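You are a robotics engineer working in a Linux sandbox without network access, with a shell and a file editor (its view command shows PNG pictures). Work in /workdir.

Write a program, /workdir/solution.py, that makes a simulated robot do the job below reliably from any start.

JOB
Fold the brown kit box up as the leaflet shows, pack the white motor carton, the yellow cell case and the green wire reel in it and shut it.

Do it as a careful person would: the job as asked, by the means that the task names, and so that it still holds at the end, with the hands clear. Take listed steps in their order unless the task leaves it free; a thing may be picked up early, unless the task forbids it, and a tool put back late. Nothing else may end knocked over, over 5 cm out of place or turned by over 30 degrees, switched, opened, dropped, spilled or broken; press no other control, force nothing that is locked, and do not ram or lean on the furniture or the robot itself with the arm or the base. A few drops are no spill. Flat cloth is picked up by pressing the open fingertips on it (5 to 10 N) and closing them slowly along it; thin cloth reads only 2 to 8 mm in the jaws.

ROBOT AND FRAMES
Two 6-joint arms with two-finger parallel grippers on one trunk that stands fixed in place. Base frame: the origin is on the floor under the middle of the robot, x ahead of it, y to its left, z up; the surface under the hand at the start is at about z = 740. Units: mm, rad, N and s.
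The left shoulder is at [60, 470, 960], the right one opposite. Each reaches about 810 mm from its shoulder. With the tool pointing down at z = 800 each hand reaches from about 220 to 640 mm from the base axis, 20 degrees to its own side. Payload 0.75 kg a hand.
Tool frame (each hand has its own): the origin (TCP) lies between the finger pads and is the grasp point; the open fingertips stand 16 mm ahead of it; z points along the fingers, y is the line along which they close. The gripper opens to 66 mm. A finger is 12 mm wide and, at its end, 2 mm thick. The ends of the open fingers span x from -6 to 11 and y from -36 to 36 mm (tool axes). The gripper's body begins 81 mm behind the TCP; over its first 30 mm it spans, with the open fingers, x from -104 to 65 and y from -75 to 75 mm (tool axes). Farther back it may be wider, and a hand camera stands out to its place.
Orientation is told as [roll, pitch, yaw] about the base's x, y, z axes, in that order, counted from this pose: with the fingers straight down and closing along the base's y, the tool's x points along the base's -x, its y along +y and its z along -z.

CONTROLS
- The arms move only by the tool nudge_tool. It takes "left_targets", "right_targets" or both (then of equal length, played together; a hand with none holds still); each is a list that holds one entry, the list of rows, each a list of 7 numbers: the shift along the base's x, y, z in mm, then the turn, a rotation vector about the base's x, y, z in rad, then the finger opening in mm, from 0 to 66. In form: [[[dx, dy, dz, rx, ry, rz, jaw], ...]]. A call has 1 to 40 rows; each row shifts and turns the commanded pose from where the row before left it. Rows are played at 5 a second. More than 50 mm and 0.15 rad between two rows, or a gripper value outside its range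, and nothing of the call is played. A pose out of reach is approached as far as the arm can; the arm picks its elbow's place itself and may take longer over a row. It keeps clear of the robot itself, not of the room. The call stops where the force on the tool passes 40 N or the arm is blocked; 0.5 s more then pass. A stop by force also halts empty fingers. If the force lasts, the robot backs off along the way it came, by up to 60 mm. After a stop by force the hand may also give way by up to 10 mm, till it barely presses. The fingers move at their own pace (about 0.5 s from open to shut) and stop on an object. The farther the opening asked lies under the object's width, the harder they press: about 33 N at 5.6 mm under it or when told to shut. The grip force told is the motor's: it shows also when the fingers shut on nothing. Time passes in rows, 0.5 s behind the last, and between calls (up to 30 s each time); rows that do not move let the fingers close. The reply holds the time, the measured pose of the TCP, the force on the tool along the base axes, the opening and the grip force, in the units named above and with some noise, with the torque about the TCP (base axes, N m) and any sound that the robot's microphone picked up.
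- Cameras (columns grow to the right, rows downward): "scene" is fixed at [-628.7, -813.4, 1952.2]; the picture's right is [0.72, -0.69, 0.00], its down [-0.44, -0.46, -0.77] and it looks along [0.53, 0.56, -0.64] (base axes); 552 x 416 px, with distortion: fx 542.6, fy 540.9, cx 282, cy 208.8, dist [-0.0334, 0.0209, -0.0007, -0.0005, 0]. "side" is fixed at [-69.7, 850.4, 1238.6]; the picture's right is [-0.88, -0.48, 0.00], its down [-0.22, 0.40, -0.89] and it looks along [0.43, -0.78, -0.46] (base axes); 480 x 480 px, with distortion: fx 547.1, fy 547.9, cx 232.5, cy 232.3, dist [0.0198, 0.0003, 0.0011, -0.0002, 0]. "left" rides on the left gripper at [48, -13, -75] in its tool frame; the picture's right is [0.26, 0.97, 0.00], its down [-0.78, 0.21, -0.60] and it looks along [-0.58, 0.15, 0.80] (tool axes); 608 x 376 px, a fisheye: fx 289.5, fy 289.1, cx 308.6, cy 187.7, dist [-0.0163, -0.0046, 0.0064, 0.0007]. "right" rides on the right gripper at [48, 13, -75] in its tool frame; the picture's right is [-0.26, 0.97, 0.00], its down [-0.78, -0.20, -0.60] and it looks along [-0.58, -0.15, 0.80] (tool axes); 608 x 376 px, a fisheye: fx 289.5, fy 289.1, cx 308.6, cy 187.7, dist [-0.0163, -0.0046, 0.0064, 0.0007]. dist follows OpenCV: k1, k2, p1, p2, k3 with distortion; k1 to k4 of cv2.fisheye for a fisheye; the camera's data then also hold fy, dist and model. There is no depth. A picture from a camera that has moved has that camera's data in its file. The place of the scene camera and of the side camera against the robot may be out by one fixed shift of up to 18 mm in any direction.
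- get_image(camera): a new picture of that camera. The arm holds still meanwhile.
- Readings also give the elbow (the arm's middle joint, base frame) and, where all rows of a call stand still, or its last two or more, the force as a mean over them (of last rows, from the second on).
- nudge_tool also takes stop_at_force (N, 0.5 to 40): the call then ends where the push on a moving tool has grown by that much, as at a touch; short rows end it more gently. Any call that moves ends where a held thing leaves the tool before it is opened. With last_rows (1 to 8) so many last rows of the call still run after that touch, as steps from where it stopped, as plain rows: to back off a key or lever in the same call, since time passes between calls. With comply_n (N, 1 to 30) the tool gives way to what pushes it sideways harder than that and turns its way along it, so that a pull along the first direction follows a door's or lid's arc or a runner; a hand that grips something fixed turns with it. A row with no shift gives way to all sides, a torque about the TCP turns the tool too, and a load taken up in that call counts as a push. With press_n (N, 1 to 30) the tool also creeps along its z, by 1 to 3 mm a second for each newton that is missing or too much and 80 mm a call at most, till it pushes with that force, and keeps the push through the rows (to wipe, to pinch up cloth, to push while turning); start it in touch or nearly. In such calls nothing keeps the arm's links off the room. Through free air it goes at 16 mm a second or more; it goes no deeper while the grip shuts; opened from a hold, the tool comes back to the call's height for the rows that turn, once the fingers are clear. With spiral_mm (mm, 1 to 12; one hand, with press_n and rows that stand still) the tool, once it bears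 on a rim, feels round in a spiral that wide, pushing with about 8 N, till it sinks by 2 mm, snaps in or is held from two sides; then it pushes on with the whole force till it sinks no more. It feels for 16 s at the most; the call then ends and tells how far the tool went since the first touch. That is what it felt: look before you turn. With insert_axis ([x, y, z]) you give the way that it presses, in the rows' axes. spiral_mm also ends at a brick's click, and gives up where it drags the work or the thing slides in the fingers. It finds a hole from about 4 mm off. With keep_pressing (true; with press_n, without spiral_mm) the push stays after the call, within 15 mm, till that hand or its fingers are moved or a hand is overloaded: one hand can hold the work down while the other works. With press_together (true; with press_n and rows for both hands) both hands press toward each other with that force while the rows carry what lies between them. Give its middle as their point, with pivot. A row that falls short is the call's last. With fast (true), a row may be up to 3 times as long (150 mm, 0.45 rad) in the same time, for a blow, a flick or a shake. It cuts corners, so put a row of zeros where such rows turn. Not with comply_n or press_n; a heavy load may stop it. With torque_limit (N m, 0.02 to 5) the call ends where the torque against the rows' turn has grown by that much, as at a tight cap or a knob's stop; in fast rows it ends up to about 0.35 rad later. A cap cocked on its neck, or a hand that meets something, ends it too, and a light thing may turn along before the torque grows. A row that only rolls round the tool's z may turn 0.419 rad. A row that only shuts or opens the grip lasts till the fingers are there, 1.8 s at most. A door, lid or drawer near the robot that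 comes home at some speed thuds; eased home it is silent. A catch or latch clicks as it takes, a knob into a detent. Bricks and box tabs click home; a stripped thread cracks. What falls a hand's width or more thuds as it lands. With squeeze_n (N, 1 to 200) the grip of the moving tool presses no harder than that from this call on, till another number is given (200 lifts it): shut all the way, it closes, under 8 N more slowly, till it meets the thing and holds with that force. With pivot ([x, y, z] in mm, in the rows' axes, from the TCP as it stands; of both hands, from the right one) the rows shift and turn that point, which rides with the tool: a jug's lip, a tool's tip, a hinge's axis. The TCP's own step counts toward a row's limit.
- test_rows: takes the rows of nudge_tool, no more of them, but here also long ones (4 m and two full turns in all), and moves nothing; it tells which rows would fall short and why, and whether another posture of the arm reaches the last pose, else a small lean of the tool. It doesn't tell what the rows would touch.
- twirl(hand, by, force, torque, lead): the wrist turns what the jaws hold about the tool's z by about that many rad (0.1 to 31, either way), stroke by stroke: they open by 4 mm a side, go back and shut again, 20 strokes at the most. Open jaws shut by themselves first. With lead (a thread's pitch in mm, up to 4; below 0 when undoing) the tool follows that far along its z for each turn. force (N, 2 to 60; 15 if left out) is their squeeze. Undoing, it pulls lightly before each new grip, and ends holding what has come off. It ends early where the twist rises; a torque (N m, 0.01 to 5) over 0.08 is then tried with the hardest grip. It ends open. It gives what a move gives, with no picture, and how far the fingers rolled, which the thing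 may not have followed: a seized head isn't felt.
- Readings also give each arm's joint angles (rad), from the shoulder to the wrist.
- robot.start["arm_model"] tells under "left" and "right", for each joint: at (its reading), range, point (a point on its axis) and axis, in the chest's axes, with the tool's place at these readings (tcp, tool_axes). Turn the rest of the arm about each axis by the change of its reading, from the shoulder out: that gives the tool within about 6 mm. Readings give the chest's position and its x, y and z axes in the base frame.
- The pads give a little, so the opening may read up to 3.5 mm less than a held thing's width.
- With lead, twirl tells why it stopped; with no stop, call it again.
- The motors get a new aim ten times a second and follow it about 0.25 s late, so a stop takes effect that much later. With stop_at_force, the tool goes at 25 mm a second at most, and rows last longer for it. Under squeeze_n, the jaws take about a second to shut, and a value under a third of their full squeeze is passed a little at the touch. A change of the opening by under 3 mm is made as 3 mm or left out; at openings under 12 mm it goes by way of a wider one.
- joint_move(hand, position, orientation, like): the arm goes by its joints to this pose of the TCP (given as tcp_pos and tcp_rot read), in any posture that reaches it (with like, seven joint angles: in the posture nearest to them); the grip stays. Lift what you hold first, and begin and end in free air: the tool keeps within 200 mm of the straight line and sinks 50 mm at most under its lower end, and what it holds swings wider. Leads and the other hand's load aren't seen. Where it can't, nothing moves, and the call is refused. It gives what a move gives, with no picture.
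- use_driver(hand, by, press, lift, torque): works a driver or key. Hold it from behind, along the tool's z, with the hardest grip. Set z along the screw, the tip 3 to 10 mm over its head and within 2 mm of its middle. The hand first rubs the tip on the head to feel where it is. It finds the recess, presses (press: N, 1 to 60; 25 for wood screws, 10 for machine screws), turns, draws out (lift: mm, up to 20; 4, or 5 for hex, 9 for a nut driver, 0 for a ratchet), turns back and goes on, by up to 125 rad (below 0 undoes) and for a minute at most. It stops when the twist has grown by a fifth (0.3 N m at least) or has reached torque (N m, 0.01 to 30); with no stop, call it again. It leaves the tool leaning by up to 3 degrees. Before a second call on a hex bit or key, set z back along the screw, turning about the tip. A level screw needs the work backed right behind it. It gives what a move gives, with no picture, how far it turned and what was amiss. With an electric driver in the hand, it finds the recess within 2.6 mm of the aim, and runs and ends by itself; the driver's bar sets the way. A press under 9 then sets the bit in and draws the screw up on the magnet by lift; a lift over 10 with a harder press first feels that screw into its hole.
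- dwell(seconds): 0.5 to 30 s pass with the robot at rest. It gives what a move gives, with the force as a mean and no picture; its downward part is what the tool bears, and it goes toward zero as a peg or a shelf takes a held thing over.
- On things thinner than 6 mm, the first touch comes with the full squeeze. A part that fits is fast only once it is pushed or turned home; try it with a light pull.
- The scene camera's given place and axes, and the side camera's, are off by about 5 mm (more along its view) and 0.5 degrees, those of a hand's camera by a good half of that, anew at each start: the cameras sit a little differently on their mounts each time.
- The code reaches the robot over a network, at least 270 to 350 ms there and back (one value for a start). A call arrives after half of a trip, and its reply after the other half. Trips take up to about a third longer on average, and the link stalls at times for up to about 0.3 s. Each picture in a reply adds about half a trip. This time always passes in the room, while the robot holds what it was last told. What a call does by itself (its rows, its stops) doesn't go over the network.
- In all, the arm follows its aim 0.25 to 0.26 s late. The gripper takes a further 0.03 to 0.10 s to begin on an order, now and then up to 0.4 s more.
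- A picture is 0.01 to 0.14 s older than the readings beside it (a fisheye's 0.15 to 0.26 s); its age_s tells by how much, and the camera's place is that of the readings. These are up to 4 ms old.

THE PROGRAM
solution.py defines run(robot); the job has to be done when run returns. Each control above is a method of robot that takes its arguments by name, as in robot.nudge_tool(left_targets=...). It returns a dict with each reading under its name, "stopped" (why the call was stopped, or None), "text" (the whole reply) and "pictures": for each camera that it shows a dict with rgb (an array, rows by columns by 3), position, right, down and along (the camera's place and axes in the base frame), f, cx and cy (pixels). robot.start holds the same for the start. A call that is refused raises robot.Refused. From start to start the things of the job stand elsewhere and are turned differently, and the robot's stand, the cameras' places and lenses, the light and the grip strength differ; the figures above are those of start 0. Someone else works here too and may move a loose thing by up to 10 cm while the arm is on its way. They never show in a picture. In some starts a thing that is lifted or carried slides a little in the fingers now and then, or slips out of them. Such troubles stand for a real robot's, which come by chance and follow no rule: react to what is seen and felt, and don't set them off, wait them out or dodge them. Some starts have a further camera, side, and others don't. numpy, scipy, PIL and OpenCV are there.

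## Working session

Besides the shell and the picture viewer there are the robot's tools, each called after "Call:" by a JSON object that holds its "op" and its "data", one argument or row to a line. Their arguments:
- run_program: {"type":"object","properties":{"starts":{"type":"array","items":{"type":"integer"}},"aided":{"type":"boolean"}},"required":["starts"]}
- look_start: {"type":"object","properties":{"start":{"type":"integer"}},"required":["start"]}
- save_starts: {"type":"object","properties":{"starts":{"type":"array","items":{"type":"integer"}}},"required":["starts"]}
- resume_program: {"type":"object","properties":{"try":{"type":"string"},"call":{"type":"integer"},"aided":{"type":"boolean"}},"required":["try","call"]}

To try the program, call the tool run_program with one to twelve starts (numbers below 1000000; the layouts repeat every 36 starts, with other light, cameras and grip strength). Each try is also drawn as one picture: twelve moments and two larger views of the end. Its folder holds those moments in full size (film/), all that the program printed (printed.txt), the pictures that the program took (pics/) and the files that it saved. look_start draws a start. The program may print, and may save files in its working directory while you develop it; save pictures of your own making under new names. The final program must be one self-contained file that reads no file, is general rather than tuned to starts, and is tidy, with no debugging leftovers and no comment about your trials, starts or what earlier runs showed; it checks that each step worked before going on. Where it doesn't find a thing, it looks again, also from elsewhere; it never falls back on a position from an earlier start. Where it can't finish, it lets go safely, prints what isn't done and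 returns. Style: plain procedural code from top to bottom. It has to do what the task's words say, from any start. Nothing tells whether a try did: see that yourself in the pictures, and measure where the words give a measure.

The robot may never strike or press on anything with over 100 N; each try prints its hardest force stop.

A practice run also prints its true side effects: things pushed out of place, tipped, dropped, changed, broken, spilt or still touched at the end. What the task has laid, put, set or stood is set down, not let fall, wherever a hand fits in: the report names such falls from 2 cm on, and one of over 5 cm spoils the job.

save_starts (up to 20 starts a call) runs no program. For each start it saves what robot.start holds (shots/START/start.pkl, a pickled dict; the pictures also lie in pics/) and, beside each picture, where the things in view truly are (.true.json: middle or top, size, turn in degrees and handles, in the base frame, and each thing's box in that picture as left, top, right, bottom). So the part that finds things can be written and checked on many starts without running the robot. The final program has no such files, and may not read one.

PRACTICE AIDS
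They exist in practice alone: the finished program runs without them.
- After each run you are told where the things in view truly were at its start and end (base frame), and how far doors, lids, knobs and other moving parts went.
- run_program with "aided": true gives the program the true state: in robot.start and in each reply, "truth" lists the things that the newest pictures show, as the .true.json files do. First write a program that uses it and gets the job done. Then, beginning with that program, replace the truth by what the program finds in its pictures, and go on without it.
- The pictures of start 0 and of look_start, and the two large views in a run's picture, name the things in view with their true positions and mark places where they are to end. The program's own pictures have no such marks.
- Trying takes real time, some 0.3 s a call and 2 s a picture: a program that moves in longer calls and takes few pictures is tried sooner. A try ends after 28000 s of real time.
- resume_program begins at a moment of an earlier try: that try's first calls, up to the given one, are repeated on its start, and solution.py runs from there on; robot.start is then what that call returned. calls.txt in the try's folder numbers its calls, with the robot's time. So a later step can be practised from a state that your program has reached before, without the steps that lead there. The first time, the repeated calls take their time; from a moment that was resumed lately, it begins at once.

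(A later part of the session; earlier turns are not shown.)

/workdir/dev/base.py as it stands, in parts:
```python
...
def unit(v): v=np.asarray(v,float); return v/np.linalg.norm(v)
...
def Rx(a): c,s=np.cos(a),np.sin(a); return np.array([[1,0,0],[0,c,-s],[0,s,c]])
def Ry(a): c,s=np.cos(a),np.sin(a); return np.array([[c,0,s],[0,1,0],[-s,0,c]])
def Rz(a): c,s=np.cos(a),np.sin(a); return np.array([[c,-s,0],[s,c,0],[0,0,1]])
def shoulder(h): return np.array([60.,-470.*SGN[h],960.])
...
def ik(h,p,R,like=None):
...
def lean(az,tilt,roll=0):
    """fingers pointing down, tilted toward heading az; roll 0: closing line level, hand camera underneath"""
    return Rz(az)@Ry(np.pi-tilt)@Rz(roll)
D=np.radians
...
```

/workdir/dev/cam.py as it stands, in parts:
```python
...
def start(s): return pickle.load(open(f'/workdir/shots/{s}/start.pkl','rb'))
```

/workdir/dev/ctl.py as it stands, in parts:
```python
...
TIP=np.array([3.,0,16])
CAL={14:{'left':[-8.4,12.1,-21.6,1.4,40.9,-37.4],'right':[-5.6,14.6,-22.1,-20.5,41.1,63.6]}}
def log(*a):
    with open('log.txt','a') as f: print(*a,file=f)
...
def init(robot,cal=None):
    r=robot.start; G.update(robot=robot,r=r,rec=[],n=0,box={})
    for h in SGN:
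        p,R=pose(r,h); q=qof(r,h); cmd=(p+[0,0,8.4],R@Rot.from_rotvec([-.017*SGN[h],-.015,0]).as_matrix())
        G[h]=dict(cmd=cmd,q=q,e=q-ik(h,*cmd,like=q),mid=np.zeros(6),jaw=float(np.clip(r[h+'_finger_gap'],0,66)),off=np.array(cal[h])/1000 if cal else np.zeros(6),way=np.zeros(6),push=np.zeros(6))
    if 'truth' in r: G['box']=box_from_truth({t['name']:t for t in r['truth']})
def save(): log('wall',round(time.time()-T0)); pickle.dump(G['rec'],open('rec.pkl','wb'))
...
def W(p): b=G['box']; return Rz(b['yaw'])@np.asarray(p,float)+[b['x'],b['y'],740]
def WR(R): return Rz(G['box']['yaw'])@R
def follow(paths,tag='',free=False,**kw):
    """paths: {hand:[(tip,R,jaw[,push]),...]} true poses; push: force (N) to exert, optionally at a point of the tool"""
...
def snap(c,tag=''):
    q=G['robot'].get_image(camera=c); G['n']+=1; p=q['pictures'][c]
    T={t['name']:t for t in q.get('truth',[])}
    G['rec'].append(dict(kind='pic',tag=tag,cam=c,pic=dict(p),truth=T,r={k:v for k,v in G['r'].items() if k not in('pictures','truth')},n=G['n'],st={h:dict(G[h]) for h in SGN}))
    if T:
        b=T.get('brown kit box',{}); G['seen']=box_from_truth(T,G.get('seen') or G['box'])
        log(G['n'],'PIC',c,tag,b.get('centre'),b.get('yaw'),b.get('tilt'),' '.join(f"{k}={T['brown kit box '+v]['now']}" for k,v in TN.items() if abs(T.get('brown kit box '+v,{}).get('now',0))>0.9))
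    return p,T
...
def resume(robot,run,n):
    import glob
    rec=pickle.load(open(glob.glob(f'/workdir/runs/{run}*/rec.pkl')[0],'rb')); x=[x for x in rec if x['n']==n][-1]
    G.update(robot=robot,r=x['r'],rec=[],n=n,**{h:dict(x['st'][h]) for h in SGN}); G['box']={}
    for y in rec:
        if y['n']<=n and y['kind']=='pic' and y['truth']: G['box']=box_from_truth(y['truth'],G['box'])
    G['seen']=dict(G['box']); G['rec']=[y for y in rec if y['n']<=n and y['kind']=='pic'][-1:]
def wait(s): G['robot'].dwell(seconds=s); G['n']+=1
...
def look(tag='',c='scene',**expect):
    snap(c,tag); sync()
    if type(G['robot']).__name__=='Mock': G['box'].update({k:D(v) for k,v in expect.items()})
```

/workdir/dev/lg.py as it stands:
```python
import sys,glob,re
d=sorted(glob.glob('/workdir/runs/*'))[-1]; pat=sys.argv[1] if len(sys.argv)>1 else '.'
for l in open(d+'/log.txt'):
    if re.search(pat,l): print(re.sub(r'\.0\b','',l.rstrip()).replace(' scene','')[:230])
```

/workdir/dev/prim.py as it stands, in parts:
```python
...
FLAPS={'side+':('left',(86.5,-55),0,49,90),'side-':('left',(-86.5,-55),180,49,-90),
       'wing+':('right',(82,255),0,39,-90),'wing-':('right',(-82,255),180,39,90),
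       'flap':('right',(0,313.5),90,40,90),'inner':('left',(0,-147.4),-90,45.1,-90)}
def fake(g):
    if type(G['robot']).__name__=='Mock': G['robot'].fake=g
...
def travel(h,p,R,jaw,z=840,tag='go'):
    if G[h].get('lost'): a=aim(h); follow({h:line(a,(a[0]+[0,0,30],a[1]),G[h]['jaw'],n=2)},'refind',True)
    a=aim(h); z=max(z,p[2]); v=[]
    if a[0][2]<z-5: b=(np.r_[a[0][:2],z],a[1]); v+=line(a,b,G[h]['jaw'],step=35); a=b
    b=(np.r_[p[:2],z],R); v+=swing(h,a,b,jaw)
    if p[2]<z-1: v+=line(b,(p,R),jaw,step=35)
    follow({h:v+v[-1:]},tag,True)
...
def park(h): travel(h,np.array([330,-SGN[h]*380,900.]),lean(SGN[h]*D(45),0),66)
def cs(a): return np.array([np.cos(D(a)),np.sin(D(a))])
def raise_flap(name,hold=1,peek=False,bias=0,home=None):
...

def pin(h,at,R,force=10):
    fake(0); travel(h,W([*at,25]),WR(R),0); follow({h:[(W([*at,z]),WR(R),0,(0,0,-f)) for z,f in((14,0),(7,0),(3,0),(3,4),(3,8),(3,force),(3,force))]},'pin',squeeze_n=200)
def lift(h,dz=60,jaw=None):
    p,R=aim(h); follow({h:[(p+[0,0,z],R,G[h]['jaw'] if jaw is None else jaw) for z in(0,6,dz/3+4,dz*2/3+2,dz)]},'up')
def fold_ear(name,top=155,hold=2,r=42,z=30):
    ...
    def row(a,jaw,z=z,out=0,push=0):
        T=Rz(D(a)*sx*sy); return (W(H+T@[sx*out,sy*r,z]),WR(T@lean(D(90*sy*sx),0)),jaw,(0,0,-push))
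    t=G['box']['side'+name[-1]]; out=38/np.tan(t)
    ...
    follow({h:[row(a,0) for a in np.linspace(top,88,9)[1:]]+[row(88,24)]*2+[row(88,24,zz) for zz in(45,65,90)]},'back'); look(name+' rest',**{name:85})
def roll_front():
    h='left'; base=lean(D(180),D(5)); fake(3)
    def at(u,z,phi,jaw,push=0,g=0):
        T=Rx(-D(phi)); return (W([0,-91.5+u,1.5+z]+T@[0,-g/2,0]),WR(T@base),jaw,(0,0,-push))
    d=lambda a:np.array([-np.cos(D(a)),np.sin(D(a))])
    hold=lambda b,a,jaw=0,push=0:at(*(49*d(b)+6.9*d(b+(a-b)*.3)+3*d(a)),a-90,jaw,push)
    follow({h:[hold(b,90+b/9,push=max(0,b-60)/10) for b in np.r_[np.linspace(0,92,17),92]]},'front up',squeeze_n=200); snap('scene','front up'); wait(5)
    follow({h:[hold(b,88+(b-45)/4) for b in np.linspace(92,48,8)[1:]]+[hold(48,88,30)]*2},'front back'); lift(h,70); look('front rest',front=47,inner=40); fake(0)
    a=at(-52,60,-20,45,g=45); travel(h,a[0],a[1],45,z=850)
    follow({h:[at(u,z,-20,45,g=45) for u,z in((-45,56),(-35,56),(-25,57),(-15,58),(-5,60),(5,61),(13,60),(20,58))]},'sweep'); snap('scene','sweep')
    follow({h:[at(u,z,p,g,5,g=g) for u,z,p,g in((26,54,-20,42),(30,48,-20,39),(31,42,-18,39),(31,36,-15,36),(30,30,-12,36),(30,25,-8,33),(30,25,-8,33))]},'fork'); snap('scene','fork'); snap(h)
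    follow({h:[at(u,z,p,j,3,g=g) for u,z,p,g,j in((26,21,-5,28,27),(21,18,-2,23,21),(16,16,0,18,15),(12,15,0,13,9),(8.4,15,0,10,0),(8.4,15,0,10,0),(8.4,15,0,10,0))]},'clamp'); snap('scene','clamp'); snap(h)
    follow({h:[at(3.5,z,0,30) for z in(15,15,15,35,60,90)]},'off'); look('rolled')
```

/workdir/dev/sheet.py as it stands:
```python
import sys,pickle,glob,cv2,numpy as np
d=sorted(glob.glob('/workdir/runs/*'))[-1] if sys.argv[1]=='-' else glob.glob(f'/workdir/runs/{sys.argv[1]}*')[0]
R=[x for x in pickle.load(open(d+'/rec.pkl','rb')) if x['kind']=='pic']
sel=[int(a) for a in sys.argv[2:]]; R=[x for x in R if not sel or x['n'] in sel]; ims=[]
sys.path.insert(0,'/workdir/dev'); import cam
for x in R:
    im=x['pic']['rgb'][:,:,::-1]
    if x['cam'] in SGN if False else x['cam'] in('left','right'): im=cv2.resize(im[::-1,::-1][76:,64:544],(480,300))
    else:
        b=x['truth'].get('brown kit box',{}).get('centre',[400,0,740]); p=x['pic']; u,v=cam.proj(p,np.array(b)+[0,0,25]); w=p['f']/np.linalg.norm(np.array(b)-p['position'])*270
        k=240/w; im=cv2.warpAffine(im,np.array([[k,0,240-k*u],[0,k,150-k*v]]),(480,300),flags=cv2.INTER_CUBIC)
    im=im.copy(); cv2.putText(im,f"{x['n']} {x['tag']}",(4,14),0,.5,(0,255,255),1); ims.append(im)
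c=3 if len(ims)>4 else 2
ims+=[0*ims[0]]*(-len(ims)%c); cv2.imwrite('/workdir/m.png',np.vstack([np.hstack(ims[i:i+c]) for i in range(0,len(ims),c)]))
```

```bash
cd /workdir/dev; python - <<'E'
s=open('prim.py').read()
s=s.replace("def cs(a):","""def eased(h,p,R):
    \"\"\"the pose, leant away from the shoulder as far as the reach needs\"\"\"
    d=(p-shoulder(h))*[1,1,0]; ax=np.cross(unit(d),[0,0,1])
    for t in range(0,45,1):
        Q=Rot.from_rotvec(ax*D(t)).as_matrix()@R; q=ik(h,p-Q@TIP,Q)
        if q is not None and q[1]<1.13 and q[2]>.5: break
    return p,Q
def cs(a):""")
s=s.replace("return (W(H+T@[sx*out,sy*r,z]),WR(T@lean(D(90*sy*sx),0)),jaw,(0,0,-push))","return (*eased(h,W(H+T@[sx*out,sy*r,z]),WR(T@lean(D(90*sy*sx),0))),jaw,(0,0,-push))")
s=s.replace("def pin(h,","""def press_over(name,rest=71,top=168,hold=2,roll=40):
    h,hinge,out,L,az=FLAPS[name]; B=Rz(D(out)); H=np.array([*hinge,1.5]); R=WR(B@Ry(-D(roll))@lean(D(az),D(5))); fake(0)
    along=np.array([-np.cos(D(66-roll)),np.sin(D(66-roll))]); up=np.array([along[1],-along[0]])
    def row(a,clear,push):
        x,z=L*cs(a)-along*15+up*(2+clear); lean_=D(np.interp(a,[70,90,127,170],[19,16,4,0]))
        z=max(z,27*cs(a)[1]+3) if a<154 else 25*cs(a)[1]+3
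        return (W(H+B@[x,0,z]),R,0,WR(B)@[-push*np.sin(lean_),0,-push*np.cos(lean_)])
    travel(h,*row(rest,20,0)[:3])
    follow({h:[row(rest,c,p) for c,p in((10,0),(4,0),(0,3),(0,8))]+[row(a,0,12) for a in np.linspace(rest,115,8)]},'over1',squeeze_n=200); snap('scene','over1')
    follow({h:[row(a,0,12+(a-115)/10) for a in np.r_[np.linspace(115,top,9)[1:],top]]},'over2'); snap('scene','over2'); wait(hold)
    follow({h:[row(a,0,p) for a,p in((160,10),(145,6),(130,3),(115,1),(100,0))]+[row(95,c,0) for c in(5,15,35)]},'release'); look(name+' rest')
def pin(h,""")
open('prim.py','w').write(s)
E
cd /workdir; cat > solution.py <<'E'
import sys; sys.path.insert(0,'/workdir/dev')
from prim import *
def run(robot):
    resume(robot,'030',156) if robot.start['t']>0 else init(robot,CAL[14])
    try: main()
    except RuntimeError as e: log('stop',e); print(e)
    finally: save()
def main():
    fold_ear('bear-')
    lift('left'); park('left')
    press_over('wing+'); press_over('wing-'); park('right'); look()
    any(raise_flap('inner',bias=t) for t in(0,-1))
    pin('right',(0,35),lean(D(-90),D(35),D(-90)),14)
    roll_front()
E
python dev/mock.py 14 030 156
```

```text
ok 58 calls 80.8
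```

Call:
{"op": "resume_program", "data": {
  "try": "030_start14",
  "call": 156,
  "aided": true
}}

```text
start 14: the program ran to its end; ended at 637 s after 67 calls; force stops 0; side effects: kit box is still touched; picture: runs/031_start14/film.png
truly, at the start (base frame, mm): brown kit box middle [398.0, -18.0, 741.0], turned 173.0 degrees; white motor carton middle [512.0, 276.0, 755.0], turned -154.0 degrees; brown kit box inside top [398.0, -20.0, 743.0], turned 173.0 degrees; yellow cell case middle [334.0, -409.0, 751.0], turned -22.0 degrees; green wire reel middle [361.0, 366.0, 754.0], turned 20.0 degrees; brown kit box back wall middle [385.0, -133.0, 741.0], turned to -0.0 degrees (shut 90.0, open 0.0); brown kit box right back ear middle [274.0, -120.0, 741.0], turned to 0.0 degrees (shut 90.0, open 0.0); brown kit box right front ear middle [301.0, 111.0, 741.0], turned to -0.0 degrees (shut 90.0, open 0.0); brown kit box inner wall middle [418.0, 153.0, 741.0], turned to 0.0 degrees (shut 90.0, open 0.0); brown kit box wall top middle [415.0, 125.0, 741.0], turned to -0.0 degrees (shut 90.0, open 0.0); brown kit box front wall middle [411.0, 98.0, 741.0], turned to -0.0 degrees (shut 90.0, open 0.0); brown kit box lid middle [372.0, -244.0, 741.0], turned to 0.0 degrees (shut 90.0, open 0.0); brown kit box right lid wing middle [271.0, -235.0, 741.0], turned to 0.0 degrees (shut 90.0, open 0.0); brown kit box right side middle [288.0, -5.0, 741.0], turned to 0.0 degrees (shut 90.0, open 0.0); brown kit box left back ear middle [495.0, -146.0, 741.0], turned to 0.0 degrees (shut 90.0, open 0.0); brown kit box left lid wing middle [472.0, -259.0, 741.0], turned to 0.0 degrees (shut 90.0, open 0.0)
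truly, at the end (base frame, mm): brown kit box middle [422.0, 55.0, 741.0], turned 178.0 degrees; white motor carton middle [536.0, 283.0, 755.0], turned -155.0 degrees; brown kit box inside top [422.0, 53.0, 743.0], turned 178.0 degrees; yellow cell case middle [334.0, -409.0, 751.0], turned -22.0 degrees; green wire reel middle [361.0, 366.0, 754.0], turned 20.0 degrees; brown kit box back wall middle [418.0, -61.0, 742.0], turned to 0.2 degrees (shut 90.0, open 0.0); brown kit box right back ear middle [350.0, -32.0, 774.0], turned to 87.6 degrees (shut 90.0, open 0.0); brown kit box left back ear middle [488.0, -36.0, 774.0], turned to 89.5 degrees (shut 90.0, open 0.0); brown kit box right side middle [328.0, 59.0, 765.0], turned to 71.0 degrees (shut 90.0, open 0.0); brown kit box left front ear middle [492.0, 142.0, 774.0], turned to 88.4 degrees (shut 90.0, open 0.0); brown kit box left side middle [517.0, 52.0, 765.0], turned to 70.5 degrees (shut 90.0, open 0.0); brown kit box right front ear middle [359.0, 147.0, 774.0], turned to 87.9 degrees (shut 90.0, open 0.0); brown kit box front wall middle [426.0, 171.0, 742.0], turned to 0.0 degrees (shut 90.0, open 0.0); brown kit box wall top middle [427.0, 199.0, 742.0], turned to 0.1 degrees (shut 90.0, open 0.0); brown kit box inner wall middle [428.0, 225.0, 750.0], turned to 20.1 degrees (shut 90.0, open 0.0); brown kit box lid middle [414.0, -172.0, 742.0], turned to -0.2 degrees (shut 90.0, open 0.0)
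truly, parts that move: brown kit box back wall turns from 90 (shut) to 0 (open) degrees: -0 at the start, -0.9 to 0.4 on the way, 0.2 at the end; brown kit box right back ear turns from 90 (shut) to 0 (open) degrees: 0 at the start, 0 to 154.4 on the way, 87.6 at the end; brown kit box right front ear turns from 90 (shut) to 0 (open) degrees: -0 at the start, -0.5 to 154.7 on the way, 87.9 at the end; brown kit box inner wall turns from 90 (shut) to 0 (open) degrees: 0 at the start, -0.7 to 51.8 on the way, 20.1 at the end; brown kit box wall top turns from 90 (shut) to 0 (open) degrees: -0 at the start, -4.2 to 14.8 on the way, 0.1 at the end; brown kit box front wall turns from 90 (shut) to 0 (open) degrees: -0 at the start, -3.1 to 0.4 on the way, 0 at the end; brown kit box lid turns from 90 (shut) to 0 (open) degrees: 0 at the start, -0.6 to 0.7 on the way, -0.2 at the end; brown kit box right lid wing turns from 90 (shut) to 0 (open) degrees: 0 at the start, 0 to 71.8 on the way, 42.7 at the end
```

```bash
cd /workdir; python dev/lg.py '^(16[5-9]|1[7-9][0-9]|2[01][0-9]) ' | grep -v ' go \| up ' | sed 's/fear+=[0-9.]* //;s/fear-=[0-9.]* //;s/bear[+-]=[0-9.]* //g;s/side[+-]=[0-9.]* //g' | cut -c1-140; python dev/sheet.py - 168 170 173 176 178 181
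```

```text
167 over1 r [78.9 260.1 23.7] d[-1 5.1 -8.3] r[1.1 0.4 0.6] F[10 4 6] g0
168 PIC over1 [430, 46, 742] -175 0 wing+=47 wing-=70.9 flap=63.1
169 over2 r [60.5 261.6 -1.4] d[2.3 6.6 -11.1] r[1.6 -0.3 1] F[14 7 15] g0
170 PIC over2 [435, 54, 766] -170 16 wing+=21.8 wing-=70.9 flap=63.1
172 release r [107.2 254.8 67.5] d[-1.1 -0.2 0.5] r[-0.2 0.1 -0.2] F[-6 -3 -4] g0
173 PIC wing+ rest [439, 55, 742] -170 0 wing+=42.3 wing-=70.8 flap=63.1
175 over1 r [-69.7 259.4 3.5] d[10.1 4.4 -28.6] r[1.1 -2.6 -1.3] F[-7 -3 -5] g0
176 PIC over1 [426, 65, 778] 179 25 wing+=42.5 wing-=35.7 flap=63.1
177 over2 r [-62.5 258.3 1.3] d[-4.3 3.3 -8.4] r[0.6 0.2 -0.3] F[-13 -3 8] g0
178 PIC over2 [419, 66, 770] 178 19 wing+=42.6 wing-=26.5 flap=63.1
180 release r [-109.9 253.4 69.8] d[-1.6 -1.6 2.8] r[0.3 0.3 0.3] F[1 0 -6] g0
181 PIC wing- rest [415, 67, 742] 179 0 wing+=42.6 wing-=46.9 flap=63.1
183 PIC  [415, 67, 742] 179 0 wing+=42.6 wing-=46.9 flap=63.1
185 butt l [-1.2 -168.5 1.5] d[-1.2 -7.2 -0.8] r[-0.9 -0.6 0.1] F[9 -12 11] g57.8
186 pinch l [-1.1 -166 4] d[-1.1 -4.6 -1.5] r[-0.9 -0.9 0.3] F[9 -11 20] g54.3
187 lift l [-0.3 -164.7 12.1] d[-0.3 -1.9 -2] r[-0.6 -0.9 0.8] F[5 -8 17] g50.9
188 regrip l [0.1 -170.3 0.8] d[0.1 -1.1 -1.5] r[-0.5 -0.4 -0.7] F[1 -1 26] g57.8
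189 squeeze l [0.9 -167.7 1] d[0.9 1.4 -1.2] r[-0.1 -0.4 -0.4] F[4 0 24] g50.5
190 lever l [3.4 -155.8 13.1] d[3.4 3.6 -8.7] r[0.7 -1.7 0.6] F[6 -6 9] g31.5
191 slip l [-1.1 -158.2 69.5] d[-1.1 1.2 2.8] r[-0 -0.6 -0.3] F[-6 9 -4] g32.7
192 PIC inner slipped [415, 69, 742] 179 0 wing+=42.6 flap=63
194 butt l [-0 -163.7 2.3] d[-0 -2.4 0.5] r[-0.5 -0.3 0.1] F[8 -8 6] g57.4
195 pinch l [0.5 -166 3.5] d[0.5 -4.6 -1.4] r[-0.7 -1 -0.5] F[9 -11 19] g48.6
196 lift l [1.6 -163.4 11.5] d[1.6 -0.2 -1] r[-0.3 -1 -0.1] F[8 -9 18] g48.3
197 regrip l [1.3 -166 0.5] d[1.3 -0 -1.2] r[-0.2 -0.4 -0.7] F[2 -1 22] g58.5
198 squeeze l [1.9 -163.9 0.4] d[1.9 2 -1.3] r[0.1 -0.4 -0.4] F[2 2 22] g50.9
199 lever l [4 -154.8 18.5] d[4 1 -3.1] r[0.7 -1.2 1] F[10 -10 18] g47.5
200 regrip l [-2 -164.9 0.7] d[-2 -2.9 -1.2] r[-0.5 -0.3 -0.6] F[1 -3 23] g50.5
201 squeeze l [-1.8 -162 0.5] d[-1.8 -0 -1.4] r[-0.1 -0.2 -0.2] F[-2 2 20] g43.3
202 lever l [0.9 -153.3 17.7] d[0.9 1.9 -1.1] r[0.7 -0.8 0.9] F[8 -9 19] g43.3
203 regrip l [-0.3 -164.6 0.7] d[-0.3 -1.8 -1.4] r[-0.3 -0.3 -0.7] F[-3 0 25] g42.2
204 squeeze l [-0.2 -164.2 0.9] d[-0.2 -1.4 -1.2] r[-0.2 -0.3 -0.4] F[2 -1 19] g39.5
206 pin r [-0.5 34.2 2] d[-0.5 -0.8 -1] r[0.2 0.2 0.3] F[-3 -4 18] g0
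210 front back l [-2.2 -127.5 50.3] d[-2.2 0.4 3.4] r[0.1 0.3 -0.4] F[-9 7 -3] g30
212 PIC front rest [422, 55, 741] 178 0 inner=20.2
214 sweep l [-3.7 -92.4 54.1] d[-3.7 0.2 2.3] r[0.1 0.2 -0.2] F[7 -4 1] g44.8
215 PIC sweep [422, 55, 741] 178 0 inner=20.1
216 fork l [0.3 -80.5 21.1] d[0.3 -2.6 -3.1] r[-0.3 -0.9 -0.3] F[7 -7 1] g33.1
217 PIC fork [422, 55, 741] 178 0 inner=20.1
218 PIC left  [422, 55, 741] 178 0 inner=20.1
219 clamp l [-1.1 -89.2 17.8] d[-1.1 -1.1 1.3] r[0 -0.5 -0.3] F[-5 5 -4] g0
```

View /workdir/m.png

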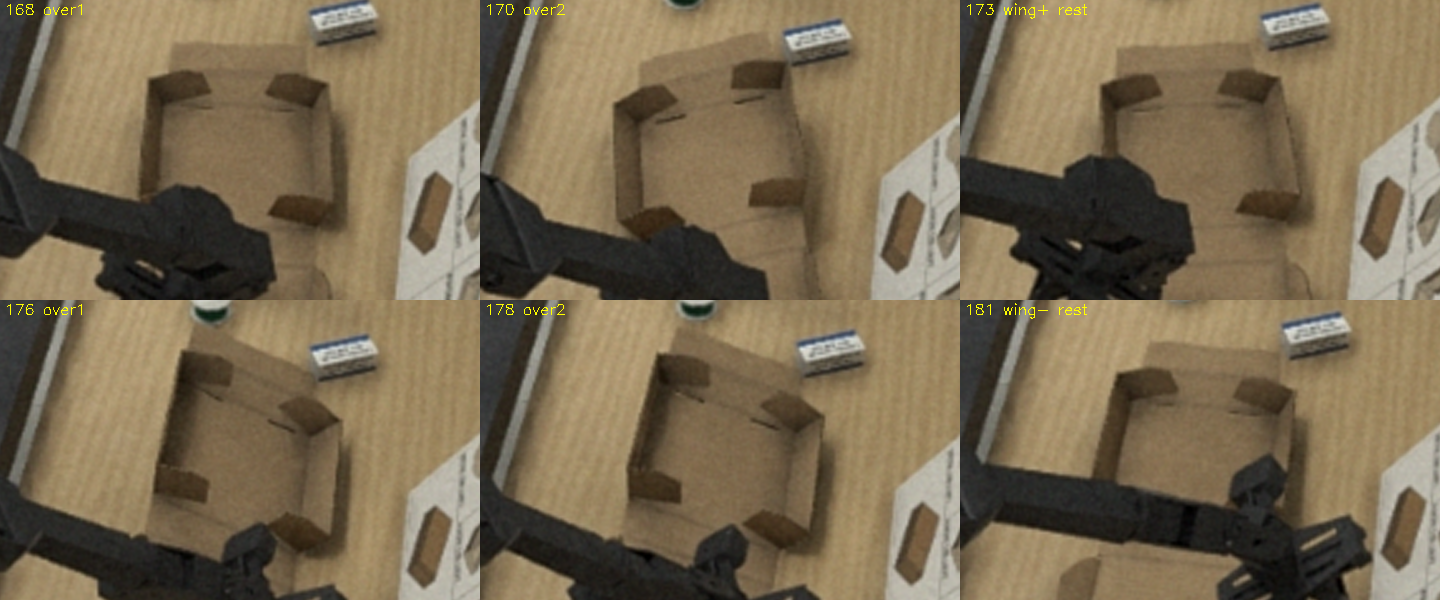

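```bash
cd /workdir/dev; python - <<'E'
s=open('prim.py').read()
s=s[:s.index("def press_over(")]+s[s.index("def pin(h,"):s.index("def roll_front(")]
s+='''def spline(keys,n):
    k=np.array(keys,float); t=np.linspace(0,len(k)-1,(len(k)-1)*n+1)[1:]
    return np.array([np.interp(t,np.arange(len(k)),c) for c in k.T]).T
def roll_front(peek=True):
    h='left'; base=lean(D(180),D(3)); fake(0)
    def at(u,z,phi,g,fu=0,fz=0,jaw=None):
        """inner fingertip u inside the front crease, z above the table; hand leaning out by phi; fingers g apart"""
        T=Rx(D(phi)); R=T@base
        return (W([0,-91.5+u,z]+T@[0,-g/2,0]),WR(R),g if jaw is None else jaw,WR(np.eye(3))@[0,fu,fz],TIP+R.T@T@[0,g/2,0])
    def pk(t):
        if peek: snap('scene',t)
    travel(h,*at(-116,12,35,0)[:3])
    follow({h:[at(*k) for k in((-114,6,35,0),(-110,3,35,0),(-105,2.5,35,0),(-101,2.5,35,0,1))]+[at(*k) for k in spline([(-101,2.5,35,0,1,0),(-96,6,35,0,3,0),(-90,22,35,0,3,1),(-79,42,35,0,3,1),(-60,58,35,0,3,1),(-38,66,35,0,3,0)],3)]},'scoop',squeeze_n=200); pk('scoop')
    follow({h:[at(*k) for k in spline([(-38,66,35,0,3,0),(-30,70,30,18,3,0),(-22,73,25,36,3,0),(-22,73,25,36,3,0),(0,75,20,36,3,-1),(16,71,20,36,4,-2),(28,62,20,36,3,-4)],3)]},'sweep'); pk('sweep')
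    follow({h:[at(*k) for k in spline([(28,62,20,36,3,-4),(32,52,20,36,1,-6),(31,42,18,36,0,-8),(29,32,13,33,0,-7),(27,25,8,30,0,-5)],3)]},'fork'); pk('fork')
    follow({h:[at(u,z,p,g,0,-3,j) for u,z,p,g,j in((24,21,5,26,25),(20,18,2,22,19),(16,16,0,18,13),(12,15,0,13,6),(8.4,15,0,10,0),(8.4,15,0,10,0),(8.4,15,0,10,0))]},'clamp'); pk('clamp')
    follow({h:[at(18.5,z,0,30) for z in(15,15,15,35,60,90)]},'off'); look('rolled')
'''
open('prim.py','w').write(s)
E
cd /workdir; python - <<'E'
s=open('solution.py').read()
s=s[:s.index('def main')].replace("'030',156","'031',192")+'''def main():
    pin('right',(0,25),lean(D(-90),D(35),D(-90)),14)
    roll_front(); lift('right'); park('left'); park('right'); look('end')
'''
open('solution.py','w').write(s)
E
python dev/mock.py 14 031 192
```

```text
call 1 {'hands 3 wrist rail'} [ 0.8  0.9  1.2  0.7  0.6 -2.8]
ok 17 calls 31.8
```

```bash
cd /workdir; sed -i "s/^    pin('right',(0,25)/    park('left'); pin('right',(0,25)/" solution.py; python dev/mock.py 14 031 192
```

```text
ok 18 calls 33.2
```

Call:
{"op": "resume_program", "data": {
  "try": "031_start14",
  "call": 192,
  "aided": true
}}

```text
start 14: the program ran to its end; ended at 593 s after 18 calls; force stops 0; side effects: none; picture: runs/032_start14/film.png
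truly, at the start (base frame, mm): brown kit box middle [398.0, -18.0, 741.0], turned 173.0 degrees; white motor carton middle [512.0, 276.0, 755.0], turned -154.0 degrees; brown kit box inside top [398.0, -20.0, 743.0], turned 173.0 degrees; yellow cell case middle [334.0, -409.0, 751.0], turned -22.0 degrees; green wire reel middle [361.0, 366.0, 754.0], turned 20.0 degrees; brown kit box back wall middle [385.0, -133.0, 741.0], turned to -0.0 degrees (shut 90.0, open 0.0); brown kit box right back ear middle [274.0, -120.0, 741.0], turned to 0.0 degrees (shut 90.0, open 0.0); brown kit box right front ear middle [301.0, 111.0, 741.0], turned to -0.0 degrees (shut 90.0, open 0.0); brown kit box inner wall middle [418.0, 153.0, 741.0], turned to 0.0 degrees (shut 90.0, open 0.0); brown kit box wall top middle [415.0, 125.0, 741.0], turned to -0.0 degrees (shut 90.0, open 0.0); brown kit box front wall middle [411.0, 98.0, 741.0], turned to -0.0 degrees (shut 90.0, open 0.0); brown kit box lid middle [372.0, -244.0, 741.0], turned to 0.0 degrees (shut 90.0, open 0.0); brown kit box right lid wing middle [271.0, -235.0, 741.0], turned to 0.0 degrees (shut 90.0, open 0.0); brown kit box right side middle [288.0, -5.0, 741.0], turned to 0.0 degrees (shut 90.0, open 0.0); brown kit box left back ear middle [495.0, -146.0, 741.0], turned to 0.0 degrees (shut 90.0, open 0.0); brown kit box left lid wing middle [472.0, -259.0, 741.0], turned to 0.0 degrees (shut 90.0, open 0.0)
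truly, at the end (base frame, mm): brown kit box middle [415.0, 69.0, 742.0], turned 179.0 degrees; white motor carton middle [536.0, 283.0, 755.0], turned -155.0 degrees; brown kit box inside top [415.0, 68.0, 743.0], turned 179.0 degrees; yellow cell case middle [334.0, -409.0, 751.0], turned -22.0 degrees; green wire reel middle [361.0, 366.0, 754.0], turned 20.0 degrees; brown kit box lid flap middle [409.0, -253.0, 759.0], turned to 63.0 degrees (shut 90.0, open 0.0); brown kit box inner wall middle [418.0, 241.0, 742.0], turned to -0.5 degrees (shut 90.0, open 0.0); brown kit box wall top middle [417.0, 213.0, 742.0], turned to 0.4 degrees (shut 90.0, open 0.0); brown kit box right front ear middle [350.0, 160.0, 774.0], turned to 88.1 degrees (shut 90.0, open 0.0); brown kit box right lid wing middle [315.0, -160.0, 754.0], turned to 42.6 degrees (shut 90.0, open 0.0); brown kit box front wall middle [417.0, 186.0, 742.0], turned to 0.0 degrees (shut 90.0, open 0.0); brown kit box lid middle [411.0, -158.0, 741.0], turned to 0.0 degrees (shut 90.0, open 0.0); brown kit box left front ear middle [483.0, 157.0, 774.0], turned to 88.6 degrees (shut 90.0, open 0.0); brown kit box left lid wing middle [506.0, -163.0, 755.0], turned to 47.0 degrees (shut 90.0, open 0.0); brown kit box right side middle [320.0, 71.0, 765.0], turned to 71.1 degrees (shut 90.0, open 0.0); brown kit box back wall middle [413.0, -47.0, 742.0], turned to -0.0 degrees (shut 90.0, open 0.0)
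truly, parts that move: brown kit box back wall turns from 90 (shut) to 0 (open) degrees: -0 at the start, -0.1 to 0.4 on the way, -0 at the end; brown kit box right back ear turns from 90 (shut) to 0 (open) degrees: 0 at the start, 0 to 88.3 on the way, 87.9 at the end; brown kit box right front ear turns from 90 (shut) to 0 (open) degrees: -0 at the start, -0 to 88.4 on the way, 88.1 at the end; brown kit box inner wall turns from 90 (shut) to 0 (open) degrees: 0 at the start, -0.7 to 14.8 on the way, -0.5 at the end; brown kit box wall top turns from 90 (shut) to 0 (open) degrees: -0 at the start, -0.4 to 14.8 on the way, 0.4 at the end; brown kit box front wall turns from 90 (shut) to 0 (open) degrees: -0 at the start, -1.9 to 0.1 on the way, 0 at the end; brown kit box lid turns from 90 (shut) to 0 (open) degrees: 0 at the start, -0.6 to 0.1 on the way, 0 at the end; brown kit box right lid wing turns from 90 (shut) to 0 (open) degrees: 0 at the start, 0 to 71.7 on the way, 42.6 at the end
```

```bash
cd /workdir; cat > dev/l2.sh <<'E'
python /workdir/dev/lg.py "${1:-.}" | grep -v ' go \| up \| refind ' | sed "s/\[''\]//;${2:-s/x/x/}" | cut -c1-${W:-170}
E
sh dev/l2.sh . 's/[fb]ear[+-]=[0-9.]* //g;s/wing[+-]=[0-9.]* //g'; python dev/sheet.py -
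```

```text
195 pin r [0.3 24.2 2.1] d[0.3 -0.8 -0.9] r[-0.2 0.4 0.7] F[-3 -2 19] g0
197 scoop l [-1.6 -125.8 69.5] d[-1.6 3.7 3.5] r[0.5 0.2 -0.2] F[1 -1 -4] g0
198 PIC scoop [415, 70, 741] 179 0 side+=71.1 side-=70.5 bear-=89.8
199 sweep l [2.6 -79.2 51.5] d[2.6 1.3 -4.3] r[0.2 -0.8 -0.4] F[6 -5 2] g35.7
200 PIC sweep [415, 70, 741] 179 0 side+=71.1 side-=70.5 bear-=89.8
201 fork l [0.7 -82.7 16.6] d[0.7 -3.3 -6.3] r[-0.3 -1.3 -0.4] F[7 -6 2] g30
202 PIC fork [415, 70, 741] 179 0 side+=71.1 side-=70.5 bear-=89.8
203 clamp l [0.4 -90.4 12.9] d[0.4 -2.3 -2.1] r[-0.1 -1.1 -0.2] F[-6 6 -4] g0
204 PIC clamp [415, 70, 741] 179 0 side+=71.1 side-=70.5 bear-=89.8
205 off l [-2.4 -88.9 91.4] d[-2.4 -0.9 1.4] r[-0.1 -0.6 -0.2] F[2 0 -5] g30
206 PIC rolled [415, 70, 741] 179 0 side+=71.1 side-=70.5 bear-=89.8
210 PIC end [415, 69, 742] 179 0 side+=71.1 flap=63
wall 53
```

View /workdir/m.png

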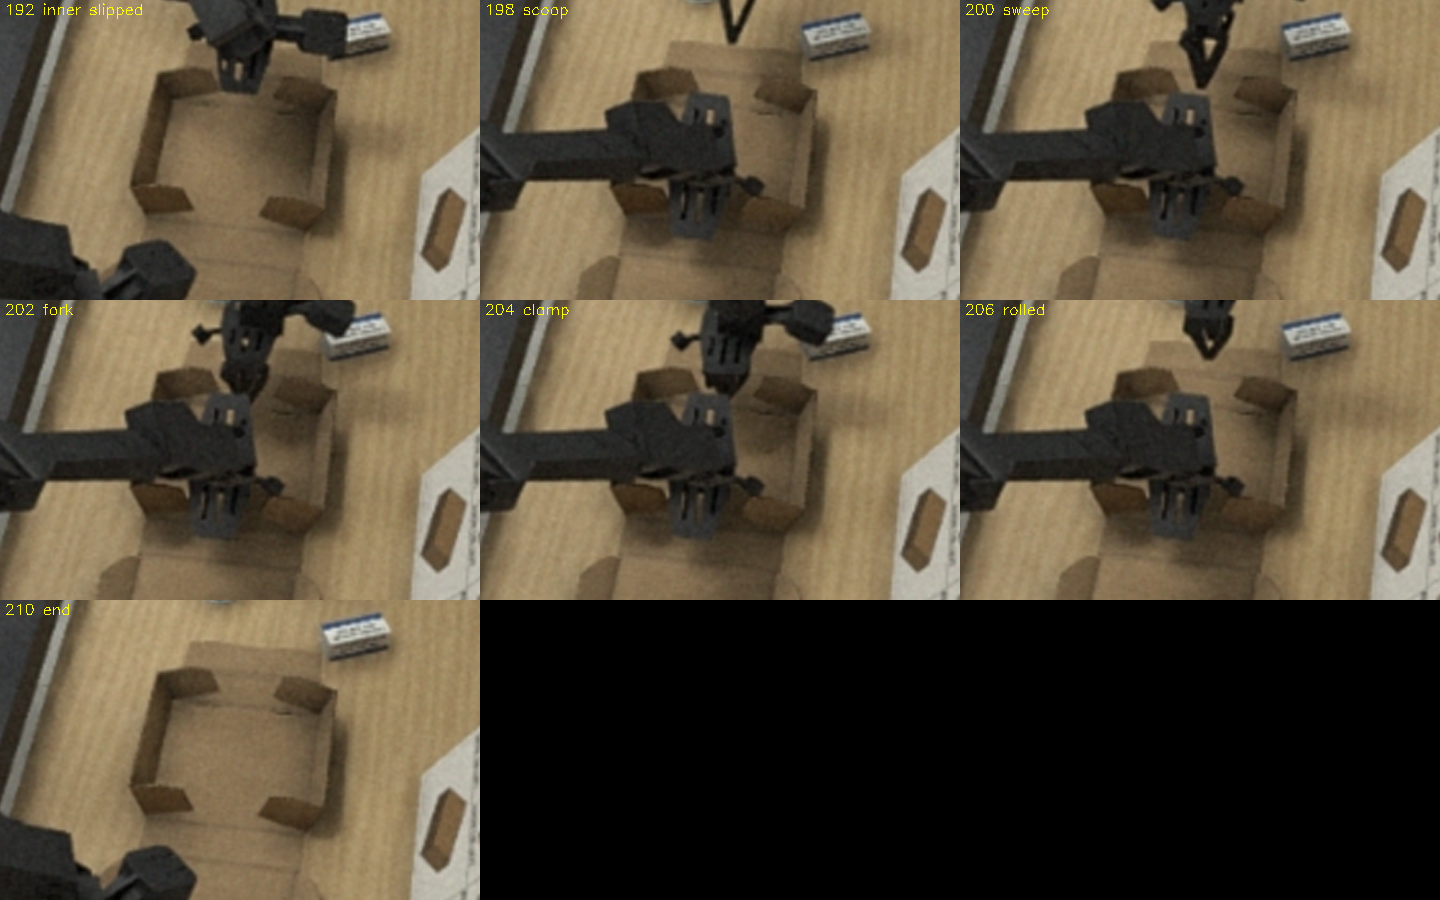

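```bash
cd /workdir; python - <<'E'
s=open('solution.py').read()
s=s.replace("'031',192","'031',204").replace("    park('left'); pin","    follow({'left':[(*aim('left'),56)]*3},squeeze_n=200); lift('left'); park('left'); look(); pin")
open('solution.py','w').write(s)
E
python dev/mock.py 14 031 204
```

```text
ok 21 calls 34.2
```

Call:
{"op": "resume_program", "data": {
  "try": "031_start14",
  "call": 204,
  "aided": true
}}

```text
start 14: the program ran to its end; ended at 649 s after 22 calls; force stops 1, the hardest at 40 N; side effects: none; picture: runs/033_start14/film.png
truly, at the start (base frame, mm): brown kit box middle [398.0, -18.0, 741.0], turned 173.0 degrees; white motor carton middle [512.0, 276.0, 755.0], turned -154.0 degrees; brown kit box inside top [398.0, -20.0, 743.0], turned 173.0 degrees; yellow cell case middle [334.0, -409.0, 751.0], turned -22.0 degrees; green wire reel middle [361.0, 366.0, 754.0], turned 20.0 degrees; brown kit box back wall middle [385.0, -133.0, 741.0], turned to -0.0 degrees (shut 90.0, open 0.0); brown kit box right back ear middle [274.0, -120.0, 741.0], turned to 0.0 degrees (shut 90.0, open 0.0); brown kit box right front ear middle [301.0, 111.0, 741.0], turned to -0.0 degrees (shut 90.0, open 0.0); brown kit box inner wall middle [418.0, 153.0, 741.0], turned to 0.0 degrees (shut 90.0, open 0.0); brown kit box wall top middle [415.0, 125.0, 741.0], turned to -0.0 degrees (shut 90.0, open 0.0); brown kit box front wall middle [411.0, 98.0, 741.0], turned to -0.0 degrees (shut 90.0, open 0.0); brown kit box lid middle [372.0, -244.0, 741.0], turned to 0.0 degrees (shut 90.0, open 0.0); brown kit box right lid wing middle [271.0, -235.0, 741.0], turned to 0.0 degrees (shut 90.0, open 0.0); brown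 kit box right side middle [288.0, -5.0, 741.0], turned to 0.0 degrees (shut 90.0, open 0.0); brown kit box left back ear middle [495.0, -146.0, 741.0], turned to 0.0 degrees (shut 90.0, open 0.0); brown kit box left lid wing middle [472.0, -259.0, 741.0], turned to 0.0 degrees (shut 90.0, open 0.0)
truly, at the end (base frame, mm): brown kit box middle [421.0, 34.0, 741.0], turned 179.0 degrees; white motor carton middle [536.0, 283.0, 755.0], turned -155.0 degrees; brown kit box inside top [421.0, 33.0, 743.0], turned 179.0 degrees; yellow cell case middle [334.0, -409.0, 751.0], turned -22.0 degrees; green wire reel middle [361.0, 366.0, 754.0], turned 20.0 degrees; brown kit box lid flap middle [417.0, -288.0, 759.0], turned to 62.9 degrees (shut 90.0, open 0.0); brown kit box inner wall middle [423.0, 158.0, 811.0], turned to 34.5 degrees (shut 90.0, open 0.0); brown kit box right lid wing middle [322.0, -195.0, 754.0], turned to 42.7 degrees (shut 90.0, open 0.0); brown kit box wall top middle [423.0, 157.0, 784.0], turned to 4.7 degrees (shut 90.0, open 0.0); brown kit box lid middle [418.0, -193.0, 741.0], turned to 0.0 degrees (shut 90.0, open 0.0); brown kit box right front ear middle [356.0, 124.0, 774.0], turned to 88.5 degrees (shut 90.0, open 0.0); brown kit box front wall middle [423.0, 141.0, 761.0], turned to 53.2 degrees (shut 90.0, open 0.0); brown kit box left lid wing middle [513.0, -197.0, 756.0], turned to 47.1 degrees (shut 90.0, open 0.0); brown kit box left front ear middle [489.0, 122.0, 774.0], turned to 89.0 degrees (shut 90.0, open 0.0); brown kit box right back ear middle [352.0, -54.0, 773.0], turned to 87.5 degrees (shut 90.0, open 0.0); brown kit box back wall middle [420.0, -82.0, 741.0], turned to -0.0 degrees (shut 90.0, open 0.0)
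truly, parts that move: brown kit box back wall turns from 90 (shut) to 0 (open) degrees: -0 at the start, -0.1 to 0.2 on the way, -0 at the end; brown kit box right back ear turns from 90 (shut) to 0 (open) degrees: 0 at the start, 0 to 87.9 on the way, 87.5 at the end; brown kit box right front ear turns from 90 (shut) to 0 (open) degrees: -0 at the start, -0 to 117.7 on the way, 88.5 at the end; brown kit box inner wall turns from 90 (shut) to 0 (open) degrees: 0 at the start, -0.5 to 64.2 on the way, 34.5 at the end; brown kit box wall top turns from 90 (shut) to 0 (open) degrees: -0 at the start, -4.2 to 16.1 on the way, 4.7 at the end; brown kit box front wall turns from 90 (shut) to 0 (open) degrees: -0 at the start, -3.1 to 95.3 on the way, 53.2 at the end; brown kit box lid turns from 90 (shut) to 0 (open) degrees: 0 at the start, -0.1 to 0 on the way, 0 at the end; brown kit box right lid wing turns from 90 (shut) to 0 (open) degrees: 0 at the start, 0 to 42.7 on the way, 42.7 at the end
```

```bash
cd /workdir; sh dev/l2.sh . 's/bear[+-]=[0-9.]* //g;s/wing[+-]=[0-9.]* //g'; python dev/sheet.py - 212 214 216 218 220 224
```

```text
205  l [-4.3 -162.2 7.4] d[-4.3 0.6 5.3] r[0.4 0.8 -0.3] F[-5 2 -5] g55.5
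208 PIC  [421, 53, 742] 179 0 side+=71 fear+=87.9 fear-=88.4 inner=15.5 flap=63
210 pin r [0.1 23.3 1.9] d[0.1 -1.7 -1.1] r[-0.2 0.2 0.4] F[-6 -7 18] g0
212 scoop l [-4.8 -129.1 71.5] d[-4.8 0.4 5.5] r[0.4 0.7 0.4] F[2 -3 -3] g0
213 PIC scoop [421, 52, 741] 178 0 side+=71 side-=70.5 fear+=87.9 fear-=88.4 front=37.4 top=14.7 inner=50.9
214 sweep l [-3.1 -74.5 61.9] d[-3.1 5.9 6.1] r[1.1 0.3 0.6] F[5 -3 8] g36.9
215 PIC sweep [421, 52, 741] 178 0 side+=72.5 side-=72 fear+=102.9 fear-=103.6 front=91.9 top=13.7 inner=54.7
216 fork l [-5.7 -68.9 56.6] d[-5.7 10.5 33.7] r[8.1 1.2 -0.6] F[-5 5 4] g45.2 stopped in row 10 (left hand): the force on the tool passed its limit at 40 N (the readings
217 PIC fork [421, 51, 741] 178 0 side+=74.4 side-=74.3 fear+=112.8 fear-=113.2 front=95.3 top=13.5 inner=62.9
218 clamp l [-8.7 -72 58.3] d[-8.7 16.1 43.3] r[4.2 3.4 0.1] F[-1 8 18] g0
219 PIC clamp [423, 48, 742] 178 0 side+=72.7 side-=72.9 fear+=117.6 fear-=117.1 front=93.3 top=16.1 inner=64.2
220 off l [-5 -88 104.4] d[-5 -0 14.4] r[1.2 1.1 0.5] F[1 -0 -4] g30
221 PIC rolled [421, 34, 741] 179 0 side+=71.6 side-=71.1 fear+=88.5 fear-=89 front=53.2 top=4.7 inner=34.5
226 PIC end [421, 34, 741] 179 0 fear+=88.5 fear-=89 front=53.2 top=4.7 inner=34.5 flap=62.9
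wall 39Traceback (most recent call last):
  File "/workdir/dev/sheet.py", line 14, in <module>
    ims+=[0*ims[0]]*(-len(ims)%c); cv2.imwrite('/workdir/m.png',np.vstack([np.hstack(ims[i:i+c]) for i in range(0,len(ims),c)]))
            ~~~^^^
IndexError: list index out of range
```

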